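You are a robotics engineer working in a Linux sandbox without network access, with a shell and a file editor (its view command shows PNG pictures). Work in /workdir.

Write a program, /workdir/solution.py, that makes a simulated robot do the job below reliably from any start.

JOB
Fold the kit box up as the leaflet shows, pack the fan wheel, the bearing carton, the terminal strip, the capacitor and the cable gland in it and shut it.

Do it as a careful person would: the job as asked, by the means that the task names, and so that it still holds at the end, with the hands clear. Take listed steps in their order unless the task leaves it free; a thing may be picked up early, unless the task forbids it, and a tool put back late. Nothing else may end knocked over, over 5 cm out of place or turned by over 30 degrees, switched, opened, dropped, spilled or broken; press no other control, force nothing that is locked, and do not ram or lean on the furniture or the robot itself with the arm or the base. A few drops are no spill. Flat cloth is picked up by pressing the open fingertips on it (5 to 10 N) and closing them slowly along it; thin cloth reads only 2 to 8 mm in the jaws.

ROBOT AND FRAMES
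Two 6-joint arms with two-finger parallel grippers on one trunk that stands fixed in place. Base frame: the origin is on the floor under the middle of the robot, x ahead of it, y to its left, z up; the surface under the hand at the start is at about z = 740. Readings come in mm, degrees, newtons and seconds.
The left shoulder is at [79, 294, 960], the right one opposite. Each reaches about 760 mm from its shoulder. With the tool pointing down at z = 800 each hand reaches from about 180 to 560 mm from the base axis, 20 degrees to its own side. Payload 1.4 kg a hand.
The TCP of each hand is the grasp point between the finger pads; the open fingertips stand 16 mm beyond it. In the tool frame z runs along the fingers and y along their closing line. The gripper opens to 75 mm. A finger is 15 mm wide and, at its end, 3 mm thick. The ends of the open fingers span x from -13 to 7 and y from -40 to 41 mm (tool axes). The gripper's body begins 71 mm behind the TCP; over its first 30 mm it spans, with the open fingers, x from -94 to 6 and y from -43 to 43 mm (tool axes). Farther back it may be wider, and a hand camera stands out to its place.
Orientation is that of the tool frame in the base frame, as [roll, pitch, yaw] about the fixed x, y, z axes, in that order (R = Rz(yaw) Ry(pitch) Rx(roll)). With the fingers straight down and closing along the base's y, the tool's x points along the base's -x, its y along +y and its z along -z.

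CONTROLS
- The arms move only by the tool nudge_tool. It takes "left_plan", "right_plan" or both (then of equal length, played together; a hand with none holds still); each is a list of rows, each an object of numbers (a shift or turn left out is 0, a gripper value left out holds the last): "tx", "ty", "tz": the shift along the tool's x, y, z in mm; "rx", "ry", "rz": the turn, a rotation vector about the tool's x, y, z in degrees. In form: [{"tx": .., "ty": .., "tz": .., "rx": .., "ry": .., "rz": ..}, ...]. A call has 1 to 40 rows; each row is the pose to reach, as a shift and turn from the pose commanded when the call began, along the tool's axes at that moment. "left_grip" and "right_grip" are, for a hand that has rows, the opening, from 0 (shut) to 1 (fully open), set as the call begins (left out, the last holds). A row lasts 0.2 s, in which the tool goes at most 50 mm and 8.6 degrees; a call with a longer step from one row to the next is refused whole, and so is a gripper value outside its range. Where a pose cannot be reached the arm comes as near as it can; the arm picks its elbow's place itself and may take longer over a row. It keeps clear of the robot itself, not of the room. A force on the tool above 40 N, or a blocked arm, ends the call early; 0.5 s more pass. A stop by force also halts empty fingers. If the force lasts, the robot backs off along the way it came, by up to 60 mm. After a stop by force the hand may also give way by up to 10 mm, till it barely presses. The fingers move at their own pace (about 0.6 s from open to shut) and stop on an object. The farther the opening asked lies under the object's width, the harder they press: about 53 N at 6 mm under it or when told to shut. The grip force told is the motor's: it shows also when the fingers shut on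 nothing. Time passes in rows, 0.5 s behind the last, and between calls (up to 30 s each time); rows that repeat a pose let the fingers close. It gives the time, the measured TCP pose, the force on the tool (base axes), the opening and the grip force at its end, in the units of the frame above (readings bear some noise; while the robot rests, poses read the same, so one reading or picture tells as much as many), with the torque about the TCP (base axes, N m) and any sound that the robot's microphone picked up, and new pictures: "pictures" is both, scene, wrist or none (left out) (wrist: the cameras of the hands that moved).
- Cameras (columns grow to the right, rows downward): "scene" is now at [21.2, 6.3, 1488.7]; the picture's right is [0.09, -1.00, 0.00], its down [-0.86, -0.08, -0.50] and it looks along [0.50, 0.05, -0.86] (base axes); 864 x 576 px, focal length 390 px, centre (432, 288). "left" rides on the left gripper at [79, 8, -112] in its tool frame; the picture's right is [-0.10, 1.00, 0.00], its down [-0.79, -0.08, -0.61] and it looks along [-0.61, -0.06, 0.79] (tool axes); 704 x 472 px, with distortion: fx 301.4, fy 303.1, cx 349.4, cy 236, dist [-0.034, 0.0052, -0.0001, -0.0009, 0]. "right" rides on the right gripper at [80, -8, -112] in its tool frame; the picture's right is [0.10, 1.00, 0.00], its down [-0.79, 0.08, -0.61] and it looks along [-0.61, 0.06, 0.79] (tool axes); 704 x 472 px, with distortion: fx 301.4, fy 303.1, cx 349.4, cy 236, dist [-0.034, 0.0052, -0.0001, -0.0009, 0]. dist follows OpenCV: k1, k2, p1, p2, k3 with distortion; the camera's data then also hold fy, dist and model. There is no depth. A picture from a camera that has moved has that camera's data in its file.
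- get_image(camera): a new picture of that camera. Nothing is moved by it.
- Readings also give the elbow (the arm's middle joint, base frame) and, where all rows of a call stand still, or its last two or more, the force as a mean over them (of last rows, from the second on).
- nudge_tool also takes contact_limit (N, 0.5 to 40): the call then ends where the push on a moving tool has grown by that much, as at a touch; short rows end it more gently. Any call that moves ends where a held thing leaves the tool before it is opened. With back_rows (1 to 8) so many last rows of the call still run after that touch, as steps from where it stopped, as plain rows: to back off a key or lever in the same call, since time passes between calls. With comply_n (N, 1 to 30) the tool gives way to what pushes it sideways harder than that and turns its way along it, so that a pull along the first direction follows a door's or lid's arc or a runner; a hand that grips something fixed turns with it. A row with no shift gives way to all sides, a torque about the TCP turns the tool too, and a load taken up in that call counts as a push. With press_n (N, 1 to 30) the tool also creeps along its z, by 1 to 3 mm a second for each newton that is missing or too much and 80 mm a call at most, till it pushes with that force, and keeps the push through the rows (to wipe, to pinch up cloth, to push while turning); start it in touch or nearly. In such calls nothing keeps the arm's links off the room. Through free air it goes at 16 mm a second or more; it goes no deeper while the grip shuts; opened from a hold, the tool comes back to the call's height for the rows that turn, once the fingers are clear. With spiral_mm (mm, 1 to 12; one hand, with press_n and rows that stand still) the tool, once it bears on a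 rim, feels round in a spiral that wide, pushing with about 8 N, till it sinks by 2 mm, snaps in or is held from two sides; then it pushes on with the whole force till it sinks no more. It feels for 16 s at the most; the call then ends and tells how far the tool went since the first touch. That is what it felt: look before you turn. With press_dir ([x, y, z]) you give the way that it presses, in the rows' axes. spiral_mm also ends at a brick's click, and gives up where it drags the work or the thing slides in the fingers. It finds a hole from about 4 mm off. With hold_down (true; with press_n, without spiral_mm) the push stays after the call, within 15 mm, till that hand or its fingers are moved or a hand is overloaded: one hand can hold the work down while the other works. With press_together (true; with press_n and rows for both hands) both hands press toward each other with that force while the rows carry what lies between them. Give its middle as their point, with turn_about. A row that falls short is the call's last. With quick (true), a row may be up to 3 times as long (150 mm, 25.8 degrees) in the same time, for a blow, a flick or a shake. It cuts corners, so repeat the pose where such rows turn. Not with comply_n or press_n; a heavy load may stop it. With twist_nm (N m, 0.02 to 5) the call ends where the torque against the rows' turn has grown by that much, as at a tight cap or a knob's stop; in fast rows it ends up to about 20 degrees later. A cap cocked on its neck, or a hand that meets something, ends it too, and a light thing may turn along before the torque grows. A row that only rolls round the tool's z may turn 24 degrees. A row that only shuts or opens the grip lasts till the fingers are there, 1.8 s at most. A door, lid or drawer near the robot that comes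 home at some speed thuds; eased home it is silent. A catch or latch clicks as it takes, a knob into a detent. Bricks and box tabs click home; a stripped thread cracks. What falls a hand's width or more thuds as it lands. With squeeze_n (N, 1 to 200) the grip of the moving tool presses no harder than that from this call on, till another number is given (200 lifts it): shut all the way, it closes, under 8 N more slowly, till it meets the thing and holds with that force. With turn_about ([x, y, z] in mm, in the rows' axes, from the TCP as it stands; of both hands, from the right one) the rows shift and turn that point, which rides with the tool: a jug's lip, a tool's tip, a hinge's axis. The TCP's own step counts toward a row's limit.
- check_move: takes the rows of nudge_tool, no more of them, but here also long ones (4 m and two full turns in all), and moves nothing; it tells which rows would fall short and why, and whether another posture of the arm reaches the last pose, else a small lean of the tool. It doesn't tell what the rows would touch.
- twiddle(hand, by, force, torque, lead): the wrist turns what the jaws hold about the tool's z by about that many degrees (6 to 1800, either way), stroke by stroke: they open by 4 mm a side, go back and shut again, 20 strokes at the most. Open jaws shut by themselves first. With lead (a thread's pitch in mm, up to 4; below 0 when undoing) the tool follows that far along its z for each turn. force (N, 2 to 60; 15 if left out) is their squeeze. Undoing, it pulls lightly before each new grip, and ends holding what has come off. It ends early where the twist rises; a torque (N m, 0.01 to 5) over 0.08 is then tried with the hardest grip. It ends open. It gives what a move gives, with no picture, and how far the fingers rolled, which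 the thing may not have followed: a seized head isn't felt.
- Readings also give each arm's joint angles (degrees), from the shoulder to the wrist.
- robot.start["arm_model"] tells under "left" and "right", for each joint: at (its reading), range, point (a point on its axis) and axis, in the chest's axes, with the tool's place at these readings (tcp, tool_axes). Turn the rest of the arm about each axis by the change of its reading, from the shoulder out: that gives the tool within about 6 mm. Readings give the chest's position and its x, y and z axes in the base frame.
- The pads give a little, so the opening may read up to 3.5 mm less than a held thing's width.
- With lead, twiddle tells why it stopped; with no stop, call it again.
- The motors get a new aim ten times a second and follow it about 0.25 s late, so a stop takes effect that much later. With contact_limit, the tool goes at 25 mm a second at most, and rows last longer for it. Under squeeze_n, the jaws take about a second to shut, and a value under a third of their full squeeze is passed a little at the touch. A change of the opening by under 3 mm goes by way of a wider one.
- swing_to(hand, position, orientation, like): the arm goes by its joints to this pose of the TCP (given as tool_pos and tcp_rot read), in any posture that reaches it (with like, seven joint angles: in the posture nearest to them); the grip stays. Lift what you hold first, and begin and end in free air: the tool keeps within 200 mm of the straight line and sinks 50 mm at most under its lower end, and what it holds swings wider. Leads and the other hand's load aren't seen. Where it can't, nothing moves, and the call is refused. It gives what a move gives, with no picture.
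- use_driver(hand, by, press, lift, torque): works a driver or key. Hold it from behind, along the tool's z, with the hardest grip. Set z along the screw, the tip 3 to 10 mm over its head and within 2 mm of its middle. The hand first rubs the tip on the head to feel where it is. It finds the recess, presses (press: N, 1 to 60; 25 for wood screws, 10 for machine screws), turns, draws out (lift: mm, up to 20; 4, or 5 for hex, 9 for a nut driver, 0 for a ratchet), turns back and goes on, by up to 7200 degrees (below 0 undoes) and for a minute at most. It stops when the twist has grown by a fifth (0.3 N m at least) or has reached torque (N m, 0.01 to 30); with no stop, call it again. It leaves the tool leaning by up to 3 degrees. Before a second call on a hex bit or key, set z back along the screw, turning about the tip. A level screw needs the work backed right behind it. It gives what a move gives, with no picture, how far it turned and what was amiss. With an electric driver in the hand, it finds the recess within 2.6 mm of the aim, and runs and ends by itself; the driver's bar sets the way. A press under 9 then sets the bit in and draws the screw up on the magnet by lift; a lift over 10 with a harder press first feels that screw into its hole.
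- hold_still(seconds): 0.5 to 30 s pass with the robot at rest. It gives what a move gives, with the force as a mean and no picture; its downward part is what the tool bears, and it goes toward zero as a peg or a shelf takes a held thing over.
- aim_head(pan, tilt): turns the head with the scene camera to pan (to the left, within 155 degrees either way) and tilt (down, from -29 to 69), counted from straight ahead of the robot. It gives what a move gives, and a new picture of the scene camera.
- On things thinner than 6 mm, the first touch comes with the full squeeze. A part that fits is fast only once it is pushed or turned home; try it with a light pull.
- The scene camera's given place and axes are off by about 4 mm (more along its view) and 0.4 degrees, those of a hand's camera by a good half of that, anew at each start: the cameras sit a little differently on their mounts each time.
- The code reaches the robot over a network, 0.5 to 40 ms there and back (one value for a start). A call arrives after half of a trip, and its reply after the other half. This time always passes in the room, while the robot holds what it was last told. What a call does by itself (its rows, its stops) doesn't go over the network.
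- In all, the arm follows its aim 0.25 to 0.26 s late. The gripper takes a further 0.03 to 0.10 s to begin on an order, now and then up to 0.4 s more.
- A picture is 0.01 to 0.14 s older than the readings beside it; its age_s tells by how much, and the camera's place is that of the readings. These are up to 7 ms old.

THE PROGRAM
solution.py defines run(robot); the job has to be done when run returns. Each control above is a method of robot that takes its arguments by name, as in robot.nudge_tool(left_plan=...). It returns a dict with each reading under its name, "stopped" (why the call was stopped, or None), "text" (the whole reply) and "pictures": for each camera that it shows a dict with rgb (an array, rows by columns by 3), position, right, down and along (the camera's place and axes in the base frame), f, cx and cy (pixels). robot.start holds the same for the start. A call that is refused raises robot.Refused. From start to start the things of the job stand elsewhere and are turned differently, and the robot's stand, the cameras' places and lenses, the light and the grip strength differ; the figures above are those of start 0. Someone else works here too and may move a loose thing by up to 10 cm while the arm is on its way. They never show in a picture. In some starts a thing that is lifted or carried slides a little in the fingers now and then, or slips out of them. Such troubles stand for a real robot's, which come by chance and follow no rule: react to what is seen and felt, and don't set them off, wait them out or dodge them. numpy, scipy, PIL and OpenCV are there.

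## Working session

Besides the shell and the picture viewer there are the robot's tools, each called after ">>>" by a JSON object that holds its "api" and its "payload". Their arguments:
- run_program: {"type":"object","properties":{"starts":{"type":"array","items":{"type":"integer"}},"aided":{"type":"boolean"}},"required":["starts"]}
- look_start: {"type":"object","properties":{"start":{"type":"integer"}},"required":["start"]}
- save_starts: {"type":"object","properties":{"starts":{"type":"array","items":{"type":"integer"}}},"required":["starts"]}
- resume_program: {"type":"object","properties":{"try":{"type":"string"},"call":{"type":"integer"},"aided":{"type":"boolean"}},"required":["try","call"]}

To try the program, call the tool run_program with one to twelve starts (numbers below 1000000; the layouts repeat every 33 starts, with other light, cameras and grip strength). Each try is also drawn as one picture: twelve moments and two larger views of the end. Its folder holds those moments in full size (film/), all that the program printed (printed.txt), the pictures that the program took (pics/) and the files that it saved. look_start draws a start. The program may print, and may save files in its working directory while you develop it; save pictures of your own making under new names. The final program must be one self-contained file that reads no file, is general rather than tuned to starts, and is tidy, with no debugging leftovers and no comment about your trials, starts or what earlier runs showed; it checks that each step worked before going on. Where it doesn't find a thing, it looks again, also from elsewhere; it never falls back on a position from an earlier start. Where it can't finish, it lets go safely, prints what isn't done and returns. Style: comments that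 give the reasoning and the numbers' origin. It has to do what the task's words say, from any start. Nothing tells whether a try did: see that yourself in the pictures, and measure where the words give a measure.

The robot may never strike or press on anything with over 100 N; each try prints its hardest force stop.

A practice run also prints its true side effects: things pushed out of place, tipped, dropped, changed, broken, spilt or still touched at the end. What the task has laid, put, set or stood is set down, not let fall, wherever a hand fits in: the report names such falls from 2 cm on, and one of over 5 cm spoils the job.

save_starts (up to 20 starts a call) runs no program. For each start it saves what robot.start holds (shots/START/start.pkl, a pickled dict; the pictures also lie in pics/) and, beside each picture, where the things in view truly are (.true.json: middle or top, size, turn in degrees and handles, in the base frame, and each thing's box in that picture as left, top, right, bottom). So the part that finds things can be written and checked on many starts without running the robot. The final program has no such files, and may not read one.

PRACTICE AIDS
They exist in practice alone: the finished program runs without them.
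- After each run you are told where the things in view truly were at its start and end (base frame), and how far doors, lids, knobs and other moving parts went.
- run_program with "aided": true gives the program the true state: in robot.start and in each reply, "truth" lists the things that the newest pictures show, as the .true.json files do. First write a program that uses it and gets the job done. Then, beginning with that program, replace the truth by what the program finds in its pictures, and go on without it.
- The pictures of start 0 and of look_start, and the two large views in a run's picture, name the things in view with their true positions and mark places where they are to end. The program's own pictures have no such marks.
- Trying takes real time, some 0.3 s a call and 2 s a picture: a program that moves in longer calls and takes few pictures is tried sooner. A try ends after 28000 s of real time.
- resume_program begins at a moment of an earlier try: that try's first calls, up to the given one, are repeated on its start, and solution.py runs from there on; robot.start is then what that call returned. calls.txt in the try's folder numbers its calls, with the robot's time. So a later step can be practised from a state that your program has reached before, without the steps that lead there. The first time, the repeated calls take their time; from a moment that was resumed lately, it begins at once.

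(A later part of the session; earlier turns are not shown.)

```bash
cd /workdir; wc -l src/*.py dev/*.py dev/*.sh | head -60; ls runs | tail -20
```

```text
    99 src/a_geom.py
   114 src/b_box.py
   239 src/c_view.py
   306 src/d_arm.py
   122 src/e_calib.py
   173 src/f_parts.py
   274 src/g_folds.py
   189 src/h_lid.py
   454 src/j_job.py
    15 src/k_run.py
    15 dev/calfit1.py
    72 dev/calfit2.py
    39 dev/dry.py
    24 dev/feas.py
    10 dev/fg.py
    16 dev/fing.py
    74 dev/flatfit.py
    27 dev/fp.py
    34 dev/full.py
    22 dev/geom.py
    62 dev/harness.py
    28 dev/hp.py
    34 dev/kin.py
  1985 dev/kit.py
    14 dev/lg.py
    27 dev/lidk.py
     8 dev/mont.py
    19 dev/ob.py
    10 dev/pc.py
    99 dev/pin.py
    30 dev/rect.py
   120 dev/rig.py
   106 dev/s2.py
    26 dev/s3.py
    44 dev/s4.py
    93 dev/s5.py
    12 dev/sp.py
    11 dev/st.py
    52 dev/steps.py
    52 dev/steps_f.py
    75 dev/steps_old.py
    13 dev/survey.py
    17 dev/t.py
    18 dev/top.py
    26 dev/tp.py
    18 dev/util.py
    19 dev/v.py
    17 dev/vt.py
     4 dev/go.sh
     3 dev/k.sh
     3 dev/l.sh
     2 dev/mk.sh
  5365 total
081_start2
082_start0
082_start2
082_start22
082_start29
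083_start2
084_start2
085_start2
086_start1
086_start10
086_start11
086_start12
086_start15
086_start22
086_start3
086_start4
086_start5
086_start6
086_start7
086_start9
```

```bash
cd /workdir; cat src/a_geom.py src/b_box.py
```

```text
"""Fold the kit box as the leaflet shows, pack the five parts and shut the lid.

Units are mm, degrees and newtons.  The box frame has its origin on the table under the middle of
the box's floor; u points to the lid, v to the left of that, z up.
"""
from contextlib import suppress

import cv2
import numpy as np
from scipy.ndimage import binary_fill_holes, map_coordinates
from scipy.optimize import least_squares
from scipy.spatial.transform import Rotation
from scipy.stats.qmc import Halton

TABLE_Z = 740.0
HANDS = ("left", "right")
SIDE = {"left": 1, "right": -1}
OTHER = {"left": "right", "right": "left"}
U, V, UP = np.eye(3)


class Trouble(Exception):
    """A step did not work, and trying it again did not help."""


# ---------------------------------------------------------------------------------- geometry

def sin(angle):
    return np.sin(np.radians(angle))


def cos(angle):
    return np.cos(np.radians(angle))


def bearing(x, y):
    return np.degrees(np.arctan2(y, x))


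def wrap(angle):
    return (angle + 180) % 360 - 180


def unit(vector):
    return np.asarray(vector, float) / (np.linalg.norm(vector) + 1e-9)


def rotation(vector):
    """Matrix of a rotation vector in degrees."""
    return cv2.Rodrigues(np.radians(np.asarray(vector, float)))[0]


def turn_of(matrix):
    """Rotation vector in degrees of a matrix or a pose."""
    return np.degrees(cv2.Rodrigues(matrix[:3, :3].copy())[0].ravel())


def pose(matrix=np.eye(3), place=(0, 0, 0)):
    result = np.eye(4)
    result[:3, :3], result[:3, 3] = matrix, place
    return result


def small_pose(six):
    """Pose from a shift and a rotation vector."""
    return pose(rotation(six[3:]), six[:3])


def six_of(frame):
    return np.r_[frame[:3, 3], turn_of(frame)]


def inverse(frame):
    return pose(frame[:3, :3].T, -frame[:3, :3].T @ frame[:3, 3])


def apply(frame, points):
    return np.asarray(points, float) @ frame[:3, :3].T + frame[:3, 3]


def about(point, vector):
    """Rotation about an axis through a point."""
    matrix = rotation(vector)
    return pose(matrix, point - matrix @ np.asarray(point, float))


def shifted(frame, shift):
    return pose(frame[:3, :3], frame[:3, 3] + shift)


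def between(start, end, share):
    turn = rotation(share * turn_of(inverse(start) @ end))
    return pose(start[:3, :3] @ turn, start[:3, 3] + share * (end - start)[:3, 3])


def on_table(x, y, heading):
    return pose(rotation(heading * UP), [x, y, TABLE_Z])


# ---------------------------------------------------------------------------------- the box

CARD = 3.0                                  # the card's thickness; the creases lie halfway up
BACK, SIDEWAYS = 66.5, 111.5                # the creases round the floor, in u and v
WALL, LID = 45.2, 122.9                     # from crease to crease


class Panel:
    """One stiff piece of the flat blank: its crease, its cut edges and the piece it hangs on."""

    def __init__(self, parent, crease, cuts, corners=()):
        self.parent = parent
        points = np.array([*crease, *corners, *(p for line in cuts for p in line)], float)
        self.outline = cv2.convexHull(points.astype("float32"))[:, 0].astype(float)
        middle = self.outline.mean(0)
        self.normals = np.array([self.outward(a, b, middle)[:2] for a, b in
                                 zip(self.outline, np.roll(self.outline, -1, 0))])
        self.reach = (self.normals * self.outline).sum(1)
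        self.pivot = np.r_[points[0], CARD / 2]
        self.axis = np.cross(UP, self.outward(points[0], points[1], middle))
        # Marks to look for, 5 mm apart: place, direction out of the panel, cut edge or crease.
        self.marks = []
        for line in cuts + [crease] * (parent is not None):
            for a, b in zip(np.array(line, float), np.array(line[1:], float)):
                count = int(np.linalg.norm(b - a) / 5)
                for share in (np.arange(count) + 0.5) / max(count, 1):
                    self.marks.append([*(a + share * (b - a)), CARD / 2,
                                       *self.outward(a, b, middle), line is not crease])

    @staticmethod
    def outward(a, b, middle):
        normal = unit([b[1] - a[1], a[0] - b[0], 0])
        return normal * np.sign(normal[:2] @ (a - middle))


def blank_panels():
    """The blank as measured in pictures of it lying flat, parents first."""
    def across(u, v):
        return [(u, -v), (u, v)]

    def ends(*line):
        return [list(line), [(u, -v) for u, v in line]]

    tabbed = [(-118.5, 108.8), (-162.2, 106.5), (-162.2, 79), (-165.3, 77), (-165.3, 47),
              (-162.2, 45), (-162.2, 0)]
    panels = {
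        "floor": Panel(None, across(BACK, SIDEWAYS), [], across(-BACK, SIDEWAYS)),
        "front wall": Panel("floor", across(-BACK, 111.5), ends((-BACK, 111.5), (-111.6, 111.5))),
        "wall top": Panel("front wall", across(-111.6, 108), [], across(-118.5, 108)),
        "inner wall": Panel("wall top", across(-118.5, 108.8), ends(*tabbed)),
        "back wall": Panel("floor", across(BACK, 111.5), ends((BACK, 111.5), (111.7, 111.5))),
        "lid": Panel("back wall", across(111.7, 107), [], across(234.6, 107)),
        "flap": Panel("lid", across(234.6, 102.5),
                      ends((234.6, 102.5), (271.3, 90.4), (271.3, 0))),
    }
    for hand, s in SIDE.items():
        side = hand + " side"
        panels[side] = Panel("floor", [(-63.2, s * SIDEWAYS), (63.2, s * SIDEWAYS)],
                             [[(-63.2, s * 156.5), (63.2, s * 156.5)]])
        for name, root, corner, end in ((" front ear", -63.2, -104, -123.5),
                                        (" back ear", 63.2, 97, 115)):
            cut = [(root, s * 115), (end, s * 115), (end, s * 145), (corner, s * 155),
                   (root, s * 155)]
            panels[hand + name] = Panel(side, [cut[0], cut[-1]], [cut])
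        cut = [(u, s * v) for u, v in ((117, 107), (121, 120), (135, 133), (157, 145), (214, 145),
                                       (227.3, 107))]
        panels[hand + " wing"] = Panel("lid", [cut[0], cut[-1]], [cut])
    return panels


PANELS = blank_panels()
CREASES = list(PANELS)[1:]
MARKS = np.array([mark for panel in PANELS.values() for mark in panel.marks])
OWNER = np.array([i for i, panel in enumerate(PANELS.values()) for _ in panel.marks])


class Box:
    """Where the box stands (x, y, heading of u) and how far each crease is folded."""

    KEYS = ["x", "y", "heading"] + CREASES

    def __init__(self, values=None):
        self.values = {**dict.fromkeys(self.KEYS, 0.0), **(values or {})}

    def __getitem__(self, key):
        return self.values[key]

    def but(self, changes):
        return Box({**self.values, **changes})

    def at(self, x, y, heading):
        return self.but({"x": x, "y": y, "heading": heading})

    @property
    def frame(self):
        return on_table(self["x"], self["y"], self["heading"])

    def panel_frames(self):
        """For each panel, what takes it from the flat blank to its place in the base frame."""
        frames = {"floor": self.frame}
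        for name in CREASES:
            panel = PANELS[name]
            frames[name] = frames[panel.parent] @ about(panel.pivot, panel.axis * self[name])
        return np.array(list(frames.values()))

    def outlines(self):
        return [apply(frame, np.c_[panel.outline, np.full(len(panel.outline), CARD / 2)])
                for frame, panel in zip(self.panel_frames(), PANELS.values())]

    def edge_points(self):
        frames = self.panel_frames()[OWNER]
        return np.einsum("nij,nj->ni", frames[:, :3, :3], MARKS[:, :3]) + frames[:, :3, 3]
```

```bash
cd /workdir; cat src/d_arm.py
```

```text
# ---------------------------------------------------------------------------------- the arms

FINGERTIPS = pose(place=(0, 0, 16))         # the program's tool frame, seen from the TCP
JAW = 75.0
JOINTS = [0, 1, 3, 4, 5, 6]                 # the third of the seven readings never moves
STIFFNESS = np.array([80, 80, 80, 10, 10, 10.0])    # N m / rad, from presses on the table
ELBOW_UP = np.array([20, 20, 90, 70, 90, 0.0])      # where the search for joint angles begins


class Aim:
    """Where the fingertips are to be, and the force and torque (N mm) they are to exert there."""

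    def __init__(self, frame, force=(0, 0, 0), torque=(0, 0, 0)):
        self.frame, self.load = frame, np.array([force, torque], float)

    def moved(self, motion):
        return Aim(motion @ self.frame, *self.load @ motion[:3, :3].T)

    def pushing(self, force):
        return Aim(self.frame, force)

    def raised(self, height):
        return Aim(shifted(self.frame, height * UP))

    def at_height(self, height):
        return self.raised(height - self.frame[2, 3])

    def towards(self, other, share):
        return Aim(between(self.frame, other.frame, share),
                   *(self.load + share * (other.load - self.load)))


def pointing(place, fingers, camera_side, force=(0, 0, 0), torque=(0, 0, 0)):
    """Aim with the fingers along one direction and the hand's camera towards another."""
    z = unit(fingers)
    x = unit(camera_side - z * (z @ camera_side))
    return Aim(pose(np.c_[x, np.cross(z, x), z], place), force, torque)


def clearance(aim, jaw, points):
    """The least distance from the hand at an aim to any of the points; below 0 within it."""
    inner = jaw / 2
    blocks = np.array([[(-13, inner, -25), (7, inner + 7, 0)],              # fingertip
                       [(-25, inner, -87), (7, inner + 16, -25)],           # finger
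                       [(-94, 0, -220), (6, 43, -87)],                      # body
                       [(0, 0, -155), (100, 28, -108)]])                    # camera
    local = apply(inverse(aim.frame), points)
    local[:, 1] = abs(local[:, 1])
    outside = np.maximum(blocks[:, None, 0] - local, local - blocks[:, None, 1])
    return (np.linalg.norm(np.maximum(outside, 0), axis=2) + np.minimum(outside.max(2), 0)).min()


class Arm:
    """The robot's own model of an arm, and how the real arm differs from it.

    The errors are: six joint zeros, the sag of four joints under the hand's weight, the arm's
    foot as the scene camera would place it, and the seat of the hand's camera.
    """

    USUAL = np.r_[np.zeros(6), 0.1, 0, 0.45, 0.45, 0, 0, 0, 0, -0.3, np.zeros(7)]
    SPREAD = np.r_[1, 1, 1, 2.5, 2.5, 2.5, 0.1, 0.1, 0.2, 0.2,
                   20, 20, 10, 0.3, 0.3, 0.8, 3, 3, 3, 0.3, 0.3, 0.3]

    def __init__(self, model, chest):
        self.zero, self.limits = np.array(model["at"])[JOINTS], np.array(model["range"])[JOINTS]
        self.points = np.array(model["point"])[JOINTS] + chest
        self.axes = np.array([unit(axis) for axis in np.array(model["axis"])[JOINTS]])
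        self.twists = np.zeros((6, 4, 4))
        self.twists[:, :3, :3] = np.cross(np.eye(3), self.axes[:, None])
        self.twists[:, :3, 3] = np.cross(self.points, self.axes)
        axes = Rotation.from_matrix(np.transpose(model["tool_axes"])).as_matrix()
        self.tool = pose(axes, np.add(model["tcp"], chest)) @ FINGERTIPS
        self.errors = self.USUAL.copy()

    def forward(self, angles):
        """The fingertips' pose as the robot reckons it, and the joints' points and axes."""
        turn = (angles - self.zero)[:, None, None]
        links = np.eye(4) + sin(turn) * self.twists + (1 - cos(turn)) * self.twists @ self.twists
        for i in range(1, 6):
            links[i] = links[i - 1] @ links[i]
        points = np.einsum("nij,nj->ni", links[:, :3, :3], self.points) + links[:, :3, 3]
        return links[5] @ self.tool, points, np.einsum("nij,nj->ni", links[:, :3, :3], self.axes)

    def true_pose(self, angles, errors=None):
        errors = self.errors if errors is None else errors
        frame, points, axes = self.forward(angles)
        weight_at = apply(frame, [0, 0, -106])
        lever = -np.cross(axes, weight_at - points)[1:5, 2] / 100
        bent = angles + errors[:6] + np.r_[0, errors[6:10] * lever, 0]
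        foot = about([420, 0, TABLE_Z], errors[13:16])
        return shifted(foot, errors[10:13]) @ self.forward(bent)[0]

    def solve(self, goal, angles=ELBOW_UP, true=True):
        """Joint readings at which the fingertips are at the goal, and by how much they miss."""
        for _ in range(30):
            frame, points, axes = self.forward(angles)
            reached = self.true_pose(angles) if true else frame
            miss = np.r_[(goal - reached)[:3, 3], 3.5 * turn_of(goal @ inverse(reached))]
            if np.linalg.norm(miss) < 0.1:
                break
            slopes = np.c_[np.radians(np.cross(axes, frame[:3, 3] - points)), 3.5 * axes].T
            step = np.linalg.solve(slopes.T @ slopes + 0.02 * np.eye(6), slopes.T @ miss)
            angles = np.clip(angles + step * min(1, 30 / abs(step).max()), *self.limits.T)
        return angles, np.linalg.norm(miss)

    def room(self, goal):
        """Degrees left to the nearest joint limit or the stretched elbow; below 0 out of reach."""
        angles, miss = self.solve(goal)
        if miss > 1:
            return -miss
        return min((angles - self.limits[:, 0]).min(), (self.limits[:, 1] - angles).min(),
                   angles[2] - 20)

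    def yielding(self, angles, load):
        """How far each joint's command must lie ahead for the fingertips to exert a load."""
        frame, points, axes = self.forward(angles)
        torques = np.cross(axes, frame[:3, 3] - points) @ load[0] + axes @ load[1]
        return np.degrees(torques / 1000 / STIFFNESS)


class Hand:
    """One hand.  Its aims are given in the rig's work frame, which is mostly that of the box."""

    def __init__(self, rig, name, start):
        self.rig, self.name, self.side = rig, name, SIDE[name]
        self.arm = Arm(start["arm_model"][name], start["chest position"])
        self.mount = inverse(self.read_pose) @ camera_pose(start["pictures"][name])
        self.resync()

    def reading(self, key):
        return self.rig.readings[f"{self.name}_{key}"]

    @property
    def other(self):
        return self.rig.hands[OTHER[self.name]]

    @property
    def jaw(self):
        return self.reading("grip_width")

    @property
    def read_pose(self):
        matrix = Rotation.from_euler("xyz", self.reading("tcp_rot"), degrees=True).as_matrix()
        return pose(matrix, self.reading("tool_pos")) @ FINGERTIPS

    @property
    def angles(self):
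        """The joint readings, made finer with the pose reading."""
        return self.arm.solve(self.read_pose, np.array(self.reading("joint angles"))[JOINTS],
                              true=False)[0]

    @property
    def now(self):
        """Where the fingertips truly are, in the work frame."""
        return inverse(self.rig.frame) @ self.arm.true_pose(self.angles)

    @property
    def aim(self):
        return self.goal.moved(inverse(self.rig.frame))

    def camera(self, angles, errors=None):
        errors = self.arm.errors if errors is None else errors
        return self.arm.true_pose(angles, errors) @ small_pose(errors[16:]) @ self.mount

    def resync(self):
        """Takes the arm as it stands for what was commanded."""
        self.posture, self.command = self.angles, self.read_pose
        self.goal = Aim(self.arm.true_pose(self.posture))

    def command_for(self, goal, posture):
        """The posture at a goal in the base frame, and the pose to command so as to rest there."""
        posture, miss = self.arm.solve(goal.frame, posture)
        if miss > 25:
            raise Trouble(f"the {self.name} hand cannot reach")
        ahead = posture + self.arm.yielding(posture, goal.load)
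        return posture, self.arm.forward(np.clip(ahead, *(self.arm.limits + [1, -1]).T))[0]

    def go(self, *aims, **options):
        self.rig.move({self: aims}, **options)

    def swing(self, aim):
        """Goes to an aim by the joints, through free air."""
        goal = Aim(self.rig.frame @ aim.frame)
        posture, command = self.command_for(goal, ELBOW_UP)
        tcp = command @ inverse(FINGERTIPS)
        self.rig.call("swing_to", hand=self.name, position=tcp[:3, 3].tolist(),
                      orientation=Rotation.from_matrix(tcp[:3, :3]).as_euler("xyz", True).tolist(),
                      like=np.insert(posture, 2, 0).tolist())
        self.goal, self.posture, self.command = goal, posture, command

    def eased(self, aim):
        """The aim, leaning towards the shoulder as far as the arm's reach demands."""
        place = aim.frame[:3, 3]
        for lean in range(0, 33, 4):
            leaning = about(place, lean * np.cross(UP, self.towards_shoulder(place))) @ aim.frame
            if self.arm.room(self.rig.frame @ leaning) > 2:
                return Aim(leaning, *aim.load)
        return aim

    def reach(self, aim, height, **options):
        """Swings to a height above an aim and comes straight down to it."""
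        self.swing(self.eased(aim.at_height(height)))
        self.go(aim.pushing((0, 0, 0)), speed=150, **options)

    def rise(self, height=95):
        """Takes the load off and goes straight up."""
        start = Aim(self.aim.frame)
        self.go(start, speed=60, push=8)
        self.go(self.eased(start.at_height(height)), speed=150)

    def towards_shoulder(self, place):
        """The level direction from a point of the work frame to the arm's shoulder."""
        shoulder = apply(inverse(self.rig.frame), self.arm.points[0])
        return unit(np.r_[shoulder[:2] - place[:2], 0])

    @property
    def outward(self):
        """The axis of the work frame that points most nearly to this hand's own side."""
        own = self.side * self.rig.frame[1, :3]
        return np.round(own / abs(own).max() * 0.5001)

    def park(self):
        """To its own side, out of the scene camera's way."""
        aim = pointing([300, 480 * self.side, 964], -UP, -U)
        if np.linalg.norm(self.goal.frame - aim.frame) > 1:
            self.swing(aim.moved(inverse(self.rig.frame)))

    def look(self):
        self.rig.call("nudge_tool", pictures="wrist", **{f"{self.name}_plan": [{}]})
        return View(self.rig.readings["pictures"][self.name], self.camera(self.angles))


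class Rig:
    """The robot, its latest readings and its two hands."""

    def __init__(self, robot):
        self.robot, self.readings, self.frame = robot, dict(robot.start), np.eye(4)
        self.hands = {name: Hand(self, name, robot.start) for name in HANDS}
        self.left, self.right = self.hands.values()
        self.camera_error, self.clicks = np.eye(4), 0

    def call(self, control, **arguments):
        try:
            reply = getattr(self.robot, control)(**arguments)
        except self.robot.Refused as refusal:
            reply = {"stopped": f"{control} was refused: {refusal}"}
        self.readings.update(reply)
        self.clicks += reply.get("text", "").count("click")
        reason = reply.get("stopped") or next((key for key in reply if "out of reach" in key), None)
        if reason:
            for hand in self.hands.values():
                if f"{hand.name}_plan" in arguments or arguments.get("hand") == hand.name:
                    hand.resync()
            raise Trouble(reason)

    def move(self, paths, speed=40, turn=5, push=3, grip=None, squeeze=None):
        """Takes the hands through their aims, in step with each other.

        A row goes as far as `speed` (mm/s) allows, turns by `turn` degrees and changes the force
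        by `push` newtons at the most.  `grip` is an opening in mm for the first hand.
        """
        legs = max(map(len, paths.values()))
        paths = {hand: [hand.goal] + [aims[min(i, len(aims) - 1)].moved(self.frame)
                                      for i in range(legs)] for hand, aims in paths.items()}
        commands = {hand: [hand.command] for hand in paths}
        postures, ends = {hand: hand.posture for hand in paths}, {}
        for leg in range(legs):
            count = 1
            for a, b in (path[leg:leg + 2] for path in paths.values()):
                count = max(count, np.linalg.norm((b.frame - a.frame)[:3, 3]) / (0.2 * speed),
                            np.linalg.norm(turn_of(inverse(a.frame) @ b.frame)) / turn,
                            np.linalg.norm((b.load - a.load) * [[1], [0.012]]) / push)
            for share in np.linspace(0, 1, int(np.ceil(count - 1e-6)) + 1)[1:]:
                for hand, path in paths.items():
                    postures[hand], ends[hand] = hand.command_for(
                        path[leg].towards(path[leg + 1], share), postures[hand])
                self.add_rows(commands, ends)
        options = {} if squeeze is None else {"squeeze_n": squeeze}
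        if grip is not None:
            options[f"{next(iter(paths)).name}_grip"] = grip / JAW
        for first in range(1, len(next(iter(commands.values()))), 40):
            for hand, poses in commands.items():
                begin, poses = FINGERTIPS @ inverse(hand.command), poses[first:first + 40]
                options[f"{hand.name}_plan"] = [
                    dict(zip(("tx", "ty", "tz", "rx", "ry", "rz"),
                             six_of(begin @ frame @ inverse(FINGERTIPS)).tolist())) for frame in poses]
                hand.command, hand.posture, hand.goal = poses[-1], postures[hand], paths[hand][-1]
            self.call("nudge_tool", **options)

    @staticmethod
    def add_rows(commands, ends):
        """Adds one row for each hand, or more where one would pass the robot's 50 mm or 8.6 degrees."""
        steps = [six_of(inverse(commands[hand][-1]) @ end) for hand, end in ends.items()]
        count = 1 + int(max(max(np.linalg.norm(s[:3]) / 46, np.linalg.norm(s[3:]) / 8.4)
                            for s in steps))
        for hand, end in ends.items():
            commands[hand] += [between(commands[hand][-1], end, (i + 1) / count) for i in range(count)]

    def wait(self, seconds):
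        self.call("hold_still", seconds=seconds)

    def look(self):
        self.call("get_image", camera="scene")
        picture = self.readings["pictures"]["scene"]
        return View(picture, camera_pose(picture) @ self.camera_error)
```

```bash
cd /workdir; cat src/j_job.py src/k_run.py
```

```text
# ---------------------------------------------------------------------------------- the job

POSE = ["x", "y", "heading"]
TRAY = {"front wall": 89.5, "wall top": 80, "inner wall": 99, "left side": 89, "right side": 89,
        "left front ear": 89.5, "right front ear": 89.5}    # as the locked tabs hold them
SHUT = {"back wall": 88, "lid": 96, "flap": 84, "left wing": 88, "right wing": 88}  # flap on floor
PLATE_EDGE = np.mgrid[170:171, -420:421:12, 830:861:15].reshape(3, -1).T     # the robot's own front
CARRY, OVER_WALL = 33, 60                   # a part's foot just clears the others, or the wall


class Job:
    """What is known of the box and the parts, and the steps of the work with their checks."""

    def __init__(self, robot):
        self.rig, self.parts = Rig(robot), kit_parts()
        self.left, self.right = self.rig.left, self.rig.right
        self.box = self.station = self.table = self.view = None
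        self.locked = False

    # ------------------------------------------------------------------------------ looking

    def look(self):
        for hand in self.rig.hands.values():
            hand.park()
        self.view = self.rig.look()

    def observe(self, expected=None, *scans):
        """Brings the box up to date: its place, then the creases named in each scan."""
        self.look()
        box, view, fits = self.box.but(expected or {}), self.view, []

        def loose(box):
            return [name for name in CREASES if abs(box[name]) > 3 and not (self.locked and name in TRAY)]

        # The search widens till the edges agree: as expected, moved, or turned any way.
        for turns in (None, np.arange(-24, 25, 4), np.arange(-180, 180, 5)):
            guess = refine_box(box if turns is None else match_outline(box, view, turns), view, POSE)
            for ranges in scans:
                guess = scan_creases(guess, view, ranges)
            guess = refine_box(guess, view, POSE + loose(guess), (4, 3, 2, 2))
            fits.append((Edges(guess, view).score(), guess))
            if np.nanmean(Edges(guess, view).agreement()) > (0.85 if turns is None else 0.62):
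                break
        self.box = max(fits, key=lambda fit: fit[0])[1]
        self.rig.frame = self.box.frame

    @property
    def agreement(self):
        """The share of the box's edges that the latest picture shows where they are believed."""
        return np.nanmean(Edges(self.box, self.view).agreement())

    def find_blank(self):
        for pan, tilt in ((0, 58), (0, 50), (-12, 64), (12, 58)):
            self.rig.call("aim_head", pan=pan, tilt=tilt)
            self.rig.camera_error = np.eye(4)
            self.look()
            box = match_outline(Box().at(400, 0, 0), self.view, np.arange(-180, 180, 4))
            self.box = refine_box(box, self.view, POSE)
            if self.agreement > 0.6:
                self.rig.camera_error = scene_camera_error(self.box, self.view)
                self.observe()
                self.table = Table(self.view, self.box)
                return
        raise Trouble("the blank is not to be seen")

    def calibrate(self, hand):
        """Calibrates on the blank, and again if somebody has moved it meanwhile."""
        for _ in range(3):
            before, agreed = self.box, True
            try:
                calibrate(hand, before)
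            except Trouble:
                agreed = False
            self.observe()
            if agreed and abs(six_of(inverse(before.frame) @ self.box.frame)).max() < 1.5:
                return
        raise Trouble(f"the {hand.name} arm cannot be calibrated")

    # ------------------------------------------------------------------------------ trying

    def let_go(self):
        """Takes the load off, opens the fingers and lifts the hands clear of the box."""
        low = [hand for hand in self.rig.hands.values()
               if (self.rig.frame @ hand.now)[2, 3] < TABLE_Z + 200]
        for hand in low:
            with suppress(Trouble):
                hand.swing(Aim(hand.now))
            opening = min(hand.jaw + 14, JAW)
            for _ in range(3):                  # a stop by force also halts the fingers
                with suppress(Trouble):
                    hand.go(hand.aim, grip=opening, squeeze=200)
                    break
        for hand in low:
            # Backing out along the fingers frees them from whatever they straddle.
            for shift in (-45 * hand.aim.frame[:3, 2], 55 * UP):
                with suppress(Trouble):
                    hand.go(hand.eased(hand.aim.moved(pose(place=shift))), speed=100)

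    def achieve(self, what, done, action, review, tries=3):
        """Does an action and reviews the result till it is done."""
        for _ in range(tries):
            if done():
                return
            try:
                action()
            except Trouble as trouble:
                print(f"{what}: {trouble}; looking again")
                self.let_go()
            review()
        if not done():
            raise Trouble(f"{what} did not work")

    # ------------------------------------------------------------------------------ moving the box

    def clear_of_leaflet(self, box):
        spare = self.table.spare(np.concatenate(box.outlines()))
        return box.but({"x": box["x"] + min(spare - 10, 0)})

    def stand(self, x, y, heading):
        """The box at about that place, drawn back or aside as far as the leaflet demands."""
        options = [self.clear_of_leaflet(self.box.at(x, y + aside, heading + turn))
                   for aside in (0, -25, 25, -50) for turn in (0, -8, 8)]
        return min(options, key=lambda box: x - box["x"] + 0.3 * abs(box["y"] - y)
                   + 0.8 * abs(box["heading"] - heading))

    def ear_stand(self, hand, box):
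        """The box, or a better stand if the hand would meet the robot's body at its front ear."""
        def root(box):
            return apply(box.frame, [-BACK, hand.side * SIDEWAYS, 0])[0]

        others = [self.clear_of_leaflet(box.at(SIDES_AT[0], y * hand.side, -10 * hand.side))
                  for y in (-80, 0, 70, 135)]
        return box if root(box) > 250 else max(others, key=root)

    def route(self, start, goal):
        """Poses from one to the other.  A half turn takes the lid by the right, where there is room."""
        turn = wrap(goal["heading"] - start["heading"])
        turn += 360 * (turn < -150)
        x, y = (np.linspace(start[key], goal[key], 13) for key in "xy")
        boxes = [start.at(*values) for values in zip(x, y, start["heading"] + np.linspace(0, turn, 13))]
        return [start] + [self.clear_of_leaflet(box) for box in boxes[1:]]

    def place_box(self, x, y, heading):
        self.station = self.stand(x, y, heading)
        self.move_box()

    def move_box(self, slack=1):
        """Brings the box to its station, if it is farther off than the hands' reach allows for."""
        goal, expected = self.station, {}

        def there():
            off = abs(six_of(inverse(goal.frame) @ self.box.frame))
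            return np.hypot(*off[:2]) < 17 * slack and off[5] < 7 * slack

        def slide():
            route = self.route(self.box, goal)
            route = [box for box in route if abs(box["heading"] - route[0]["heading"]) <= 100]
            expected.update({key: route[-1][key] for key in POSE})
            if self.locked:
                carry_box(self.right, route)
            else:
                slide_box(self.rig, route)

        self.achieve("moving the box", there, slide, lambda: self.observe(expected), tries=5)

    # ------------------------------------------------------------------------------ the parts

    def locate(self, part):
        """Finds a part with the scene camera, or else with a hand's camera over each side."""
        if part.find(self.view, self.table.wide):
            return
        for y in (330, -330, 130, -130):
            hand = self.left if y > 0 else self.right
            for x in (300, 420):
                aim = pointing([x, y, TABLE_Z + 190], [0.2, 0, -1], -U)
                hand.swing(aim.moved(inverse(self.rig.frame)))
                hand.go(hand.aim, grip=JAW)
                if part.find(hand.look(), self.table.wide):
                    return
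            hand.park()
        raise Trouble(f"the {part.name} is not to be seen")

    def review(self, part):
        self.observe()
        self.locate(part)

    @staticmethod
    def grasp(place, facing, lean, floor=0):
        """Aim in the base frame, the fingertips 5 mm above what the part stands on."""
        side = np.array([cos(facing), sin(facing), 0])
        tip = np.r_[place[:2], TABLE_Z + floor + 5 + 7 * sin(abs(lean))] - 6 * sin(lean) * side
        return pointing(tip, -side * sin(lean) - UP * cos(lean), side)

    def inside(self, part):
        u, v, _ = apply(inverse(self.box.frame), [*part.place, TABLE_Z])
        return abs(u) < BACK and abs(v) < SIDEWAYS

    def choose_grasp(self, part, crosswise):
        """The hand, facing and lean with which the part is taken most easily."""
        options, floor = [], CARD * self.inside(part)
        things = np.concatenate([self.box.edge_points()] + [other.skin() for other in self.parts
                                                            if other is not part])
        for hand in self.rig.hands.values():
            home = bearing(*(hand.arm.points[0][:2] - part.place))
            square = crosswise or part.size[0] == part.size[1]
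            for facing in part.yaw + np.arange(0, 360, 30 if part.round else 90 if square else 180):
                if abs(wrap(facing - home)) > 108:
                    continue
                for lean in (0, 10, 20, 28, 35, 42, -15):   # beyond 42 the camera meets the table
                    aim = self.grasp(part.place, facing, lean, floor)
                    if (min(hand.arm.room(aim.raised(z).frame) for z in (0, 45)) > 2
                            and clearance(aim, JAW, PLATE_EDGE) > 11):
                        gap = min(clearance(aim, part.width(facing) + 20, things), 14)
                        cost = abs(lean) + 0.1 * abs(wrap(facing - home)) - 4 * gap + part.width(facing)
                        options.append((cost - 0.2 * hand.side * part.place[1], hand, facing, lean, gap))
                        break
        if not options:
            raise Trouble(f"the {part.name} is out of reach")
        return min(options, key=lambda option: option[0])[1:]

    def take(self, part, hand, facing, lean, gap):
        self.rig.frame, width = np.eye(4), part.width(facing)
        aim = self.grasp(part.place, facing, lean, CARD * self.inside(part))
        hand.swing(hand.eased(aim.raised(90)))
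        hand.go(aim.raised(45), speed=150, grip=min(width + np.clip(14 + gap, 8, 28), JAW), squeeze=200)
        hand.go(aim, speed=70)
        hand.go(aim, grip=0, squeeze=30)
        if not 0.6 * width < hand.jaw < 1.45 * width:
            raise Trouble(f"the {part.name} is not in the fingers")

    def set_down(self, hand, aim, opening):
        """Lowers the part till it bears on something, lets go and lifts the hand."""
        hand.go(aim.raised(10), speed=80)
        hand.go(aim.raised(-1).pushing(-2.5 * UP), speed=20)
        if hand.jaw < 8:
            raise Trouble("the part has slipped out")
        hand.go(Aim(hand.now), grip=min(hand.jaw + opening, JAW), squeeze=200)
        # So high that the hand's body clears the open lid when it swings away.
        hand.go(*(hand.eased(hand.aim.raised(z)) for z in (60, 140)), speed=150)

    def working_area(self):
        """The map's cells that the box and the hands will sweep while it is folded."""
        flat, turned = self.stand(*SIDES_AT), self.stand(*FRONT_AT)
        boxes = self.route(self.box, flat)
        for hand in self.rig.hands.values():
            boxes += self.route(self.ear_stand(hand, flat), turned)
        area = paint([cell_of(outline) for box in boxes for outline in box.outlines()]) > 0
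        return area | (np.hypot(MAP_X - flat["x"], MAP_Y - flat["y"]) < 190)

    def set_aside(self, part, room):
        """Moves a part that is in the way, or that only a leaning hand reaches, to a free spot."""
        def settled():
            cell = tuple(np.round(cell_of(part.place)).astype(int))
            return room[cell] > part.radius + 18 and abs(self.choose_grasp(part, True)[2]) < 20

        def move():
            hand, facing, lean, gap = self.choose_grasp(part, True)
            shoulder = hand.arm.points[0]
            span = np.hypot(MAP_X - shoulder[0], MAP_Y - shoulder[1])
            # Each need that a cell falls short of counts against it, the table's edge above all.
            want = (4 * np.maximum(part.radius + 32 - room, 0) + 4 * np.maximum(span - 425 - 4 * min(lean, 0), 0)
                    + 20 * np.maximum(part.radius + 15 - distance_to(~self.table.top), 0)
                    + 4 * np.maximum(250 - MAP_X, 0) + 4 * np.maximum(260 + 4 * max(lean, 0) - span, 0)
                    + 0.1 * np.hypot(MAP_X - part.place[0], MAP_Y - part.place[1]))
            for other in self.parts:
                if other is not part:
                    apart = np.hypot(MAP_X - other.place[0], MAP_Y - other.place[1]) - other.radius
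                    want += 5 * np.maximum(part.radius + 40 - apart, 0)
            spot = np.array([MAP_X.flat[want.argmin()], MAP_Y.flat[want.argmin()]])
            self.take(part, hand, facing, lean, gap)
            aim = self.grasp(spot, bearing(*(shoulder[:2] - spot)), lean)
            hand.go(hand.aim.raised(CARRY), aim.raised(CARRY), speed=130, turn=8)
            self.set_down(hand, aim, 22)

        self.achieve(f"setting the {part.name} aside", settled, move, lambda: self.review(part), 4)

    def make_room(self):
        for part in self.parts:
            self.locate(part)
        room = distance_to(self.working_area())
        # The outer ones first, which frees their places for the others.
        for part in sorted(self.parts, key=lambda part: -abs(part.place[1])):
            self.set_aside(part, room)

    def footprint(self, part):
        """The least and the greatest u and v of a part."""
        corners = apply(inverse(self.box.frame), part.corners(part.place, part.yaw, [0]))[:, :2]
        return corners.min(0), corners.max(0)

    def free_berth(self, part):
        """The part's berth, moved as far as the parts in the box make it needful."""
        spots = np.mgrid[-30:45:2, -84:85:2].reshape(2, -1).T
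        half = part.size[1::-1] / 2
        low, high = np.array(STOWAGE)
        gap = np.minimum(spots - half - low, high - half - spots).min(1)
        for other in self.parts:
            if other is not part and self.inside(other):
                low, high = self.footprint(other)
                apart = np.maximum(low - spots, spots - high) - half - [8, 0]   # 8 for a finger
                gap = np.minimum(gap, apart.max(1))
        return spots[np.argmin(np.linalg.norm(spots - part.berth, axis=1) + 20 * np.maximum(6 - gap, 0))]

    def pack(self, part):
        def packed():
            low, high = self.footprint(part)
            return (low > STOWAGE[0]).all() and (high < STOWAGE[1]).all()

        def move():
            hand, facing, lean, gap = self.choose_grasp(part, False)
            self.take(part, hand, facing, lean, gap)
            frame, facing = self.box.frame, self.box["heading"] + 90 * hand.side
            berth = self.grasp(apply(frame, [*self.free_berth(part), 0]), facing, lean, CARD)
            path = [hand.aim.raised(CARRY), berth.raised(CARRY)]
            if not self.inside(part):
                u, v, _ = apply(inverse(frame), [*part.place, TABLE_Z])
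                corner, gate = (self.grasp(apply(frame, [15, np.sign(v) * wide, 0]), facing, lean)
                                for wide in (max(abs(v), SIDEWAYS + 125), SIDEWAYS + 55))
                # It stays low till it is beside the box, so that it has not far to fall, and
                # from behind it comes round a corner, so that the hand's body misses the lid.
                path[1:] = [hand.eased(corner.raised(CARRY))] * int(u > 15) + [
                    gate.raised(CARRY), gate.raised(OVER_WALL), berth.raised(OVER_WALL - CARD)]
            hand.go(*path, speed=130, turn=8)
            self.set_down(hand, berth, 9)

        self.locate(part)
        self.achieve(f"packing the {part.name}", packed, move, lambda: self.review(part), 5)

    # ------------------------------------------------------------------------------ the folds

    def fold(self, what, done, action, review, tries=3):
        """As `achieve`, but a box that has been pushed off its station is first brought back."""
        def attempt():
            self.move_box(slack=2)
            action()

        self.achieve(what, done, attempt, review, tries)

    def side(self, hand):
        name = f"{hand.name} side"
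        self.fold(f"folding the {name}", lambda: self.box[name] > 72,
                     lambda: fold_side(hand, self.box[name]),
                     lambda: self.observe({name: 88, f"{hand.name} front ear": -12, f"{hand.name} back ear": -12},
                                          {name: np.arange(0, 125, 6)}))

    def ears(self, hand):
        names = {-1: f"{hand.name} front ear", 1: f"{hand.name} back ear"}

        def unfolded():
            return [end for end, name in names.items() if self.box[name] < 64]

        self.station = self.ear_stand(hand, self.box)
        self.move_box()
        self.fold(f"folding the {hand.name} ears", lambda: not unfolded(),
                     lambda: fold_ears(hand, unfolded()),
                     lambda: self.observe(dict.fromkeys(names.values(), 84),
                                          *({name: np.arange(-20, 125, 6)} for name in names.values())))

    def upright(self, hand):
        name = f"{hand.name} side"
        self.fold(f"straightening the {name}", lambda: self.box[name] > 83,
                     lambda: straighten_side(hand, self.box[name]),
                     lambda: self.observe({}, {name: np.arange(60, 110, 4)}))

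    def first_bend(self, holder, end, name, least):
        self.fold(f"bending the {name}", lambda: self.box[name] > least,
                     lambda: tip_over_wall(holder, end),
                     lambda: self.observe({name: 18}, {name: np.arange(0, 50, 3)}))

    def front(self):
        # Locked, the three creases make 268 degrees; a wall that has sprung out again has 230.
        self.fold("rolling the front wall",
                  lambda: self.box["front wall"] + self.box["wall top"] + self.box["inner wall"] > 255,
                  lambda: roll_front(self.left),
                  lambda: self.observe(TRAY, {"front wall": (20, 45, 70, 86), "wall top": (5, 40, 63),
                                              "inner wall": (5, 40, 80)}))
        self.box, self.locked = self.box.but(TRAY), True

    def observe_lid(self, expected, *scans):
        """As `observe`, after a search over the two creases that carry the lid."""
        self.observe(expected, {"back wall": np.arange(10, 70, 7), "lid": np.arange(0, 65, 7)}, *scans)

    def lid(self):
        self.fold("raising the lid", lambda: Lid.of(self.box).slope > 58,
                     lambda: raise_lid(self.right, self.box),
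                     lambda: self.observe_lid({"back wall": 44, "lid": 31}))

    def wing(self, hand):
        name = f"{hand.name} wing"
        self.fold(f"folding the {name}", lambda: self.box[name] > 72, lambda: fold_wing(hand, self.box),
                     lambda: self.observe_lid({name: 86}, {name: np.arange(0, 115, 6)}))

    def flap(self):
        self.fold("folding the flap", lambda: self.box["flap"] > 45,
                     lambda: fold_flap(self.right, self.box),
                     lambda: self.observe_lid({"flap": 60}, {"flap": np.arange(0, 100, 6)}))

    def shut(self):
        def slope():
            return Lid.of(self.box).slope

        def close():
            front, back = Across(self.left, (-68, 0), -U), Across(self.right, (68, 0), U)
            if slope() < 160:                   # else the flap is in already
                lower_lid(front, back)
                tuck_flap(front, back)
            press_home(front, back)

        def review():
            # Only the flap's friction holds the lid, so it is now shut or else wide open.
            before = self.box
            self.observe(SHUT, {"lid": np.arange(72, 97, 4)})
            if self.agreement < 0.7:
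                self.box = before
                self.observe_lid({"back wall": 40, "lid": 36}, {"flap": np.arange(45, 100, 9)})

        self.fold("shutting the lid", lambda: slope() > 176, close, review, 4)

    def steps(self):
        """The work in the leaflet's order."""
        left, right = self.left, self.right
        return [
            ("find the blank", self.find_blank),
            ("calibrate the left arm", self.calibrate, left),
            ("calibrate the right arm", self.calibrate, right),
            ("make room", self.make_room),
            ("lay the blank straight", self.place_box, *SIDES_AT),
            ("fold up the left side", self.side, left),
            ("fold up the right side", self.side, right),
            ("fold in the left ears", self.ears, left),
            ("fold in the right ears", self.ears, right),
            ("straighten the left side", self.upright, left),
            ("straighten the right side", self.upright, right),
            ("turn the front wall to the left hand", self.place_box, *FRONT_AT),
            ("bend the front wall", self.first_bend, left, -1, "front wall", 12),
            ("roll the front wall over", self.front),
            ("bend the back wall", self.first_bend, right, 1, "back wall", 8),
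            ("turn the box back", self.place_box, *PACK_AT),
            ("raise the back wall and the lid", self.lid),
            ("fold in the left wing", self.wing, left),
            ("fold in the right wing", self.wing, right),
            ("fold the flap", self.flap),
            *((f"pack the {part.name}", self.pack, part) for part in self.parts),
            ("turn the lid to the right hand", self.place_box, *SHUT_AT),
            ("shut the lid", self.shut),
        ]


# Where the box stands for each stage (x, y, heading), so that both hands reach what they fold.
SIDES_AT = (370, -5, 0)
FRONT_AT = (375, -15, -90)

PACK_AT = (345, 5, 0)
SHUT_AT = (375, -20, -90)
STOWAGE = (-48, -102), (63, 102)            # the floor (u, v) that the flap and the wings leave free


def run(robot):
    job = Job(robot)
    steps = job.steps()
    for count, (_, step, *arguments) in enumerate(steps):
        try:
            step(*arguments)
        except Trouble as trouble:
            job.let_go()
            with suppress(Trouble):
                job.look()
            print(f"Stopped: {trouble}. Not done: {'; '.join(rest[0] for rest in steps[count:])}.")
            return
    print("The box is folded, packed and shut.")
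```

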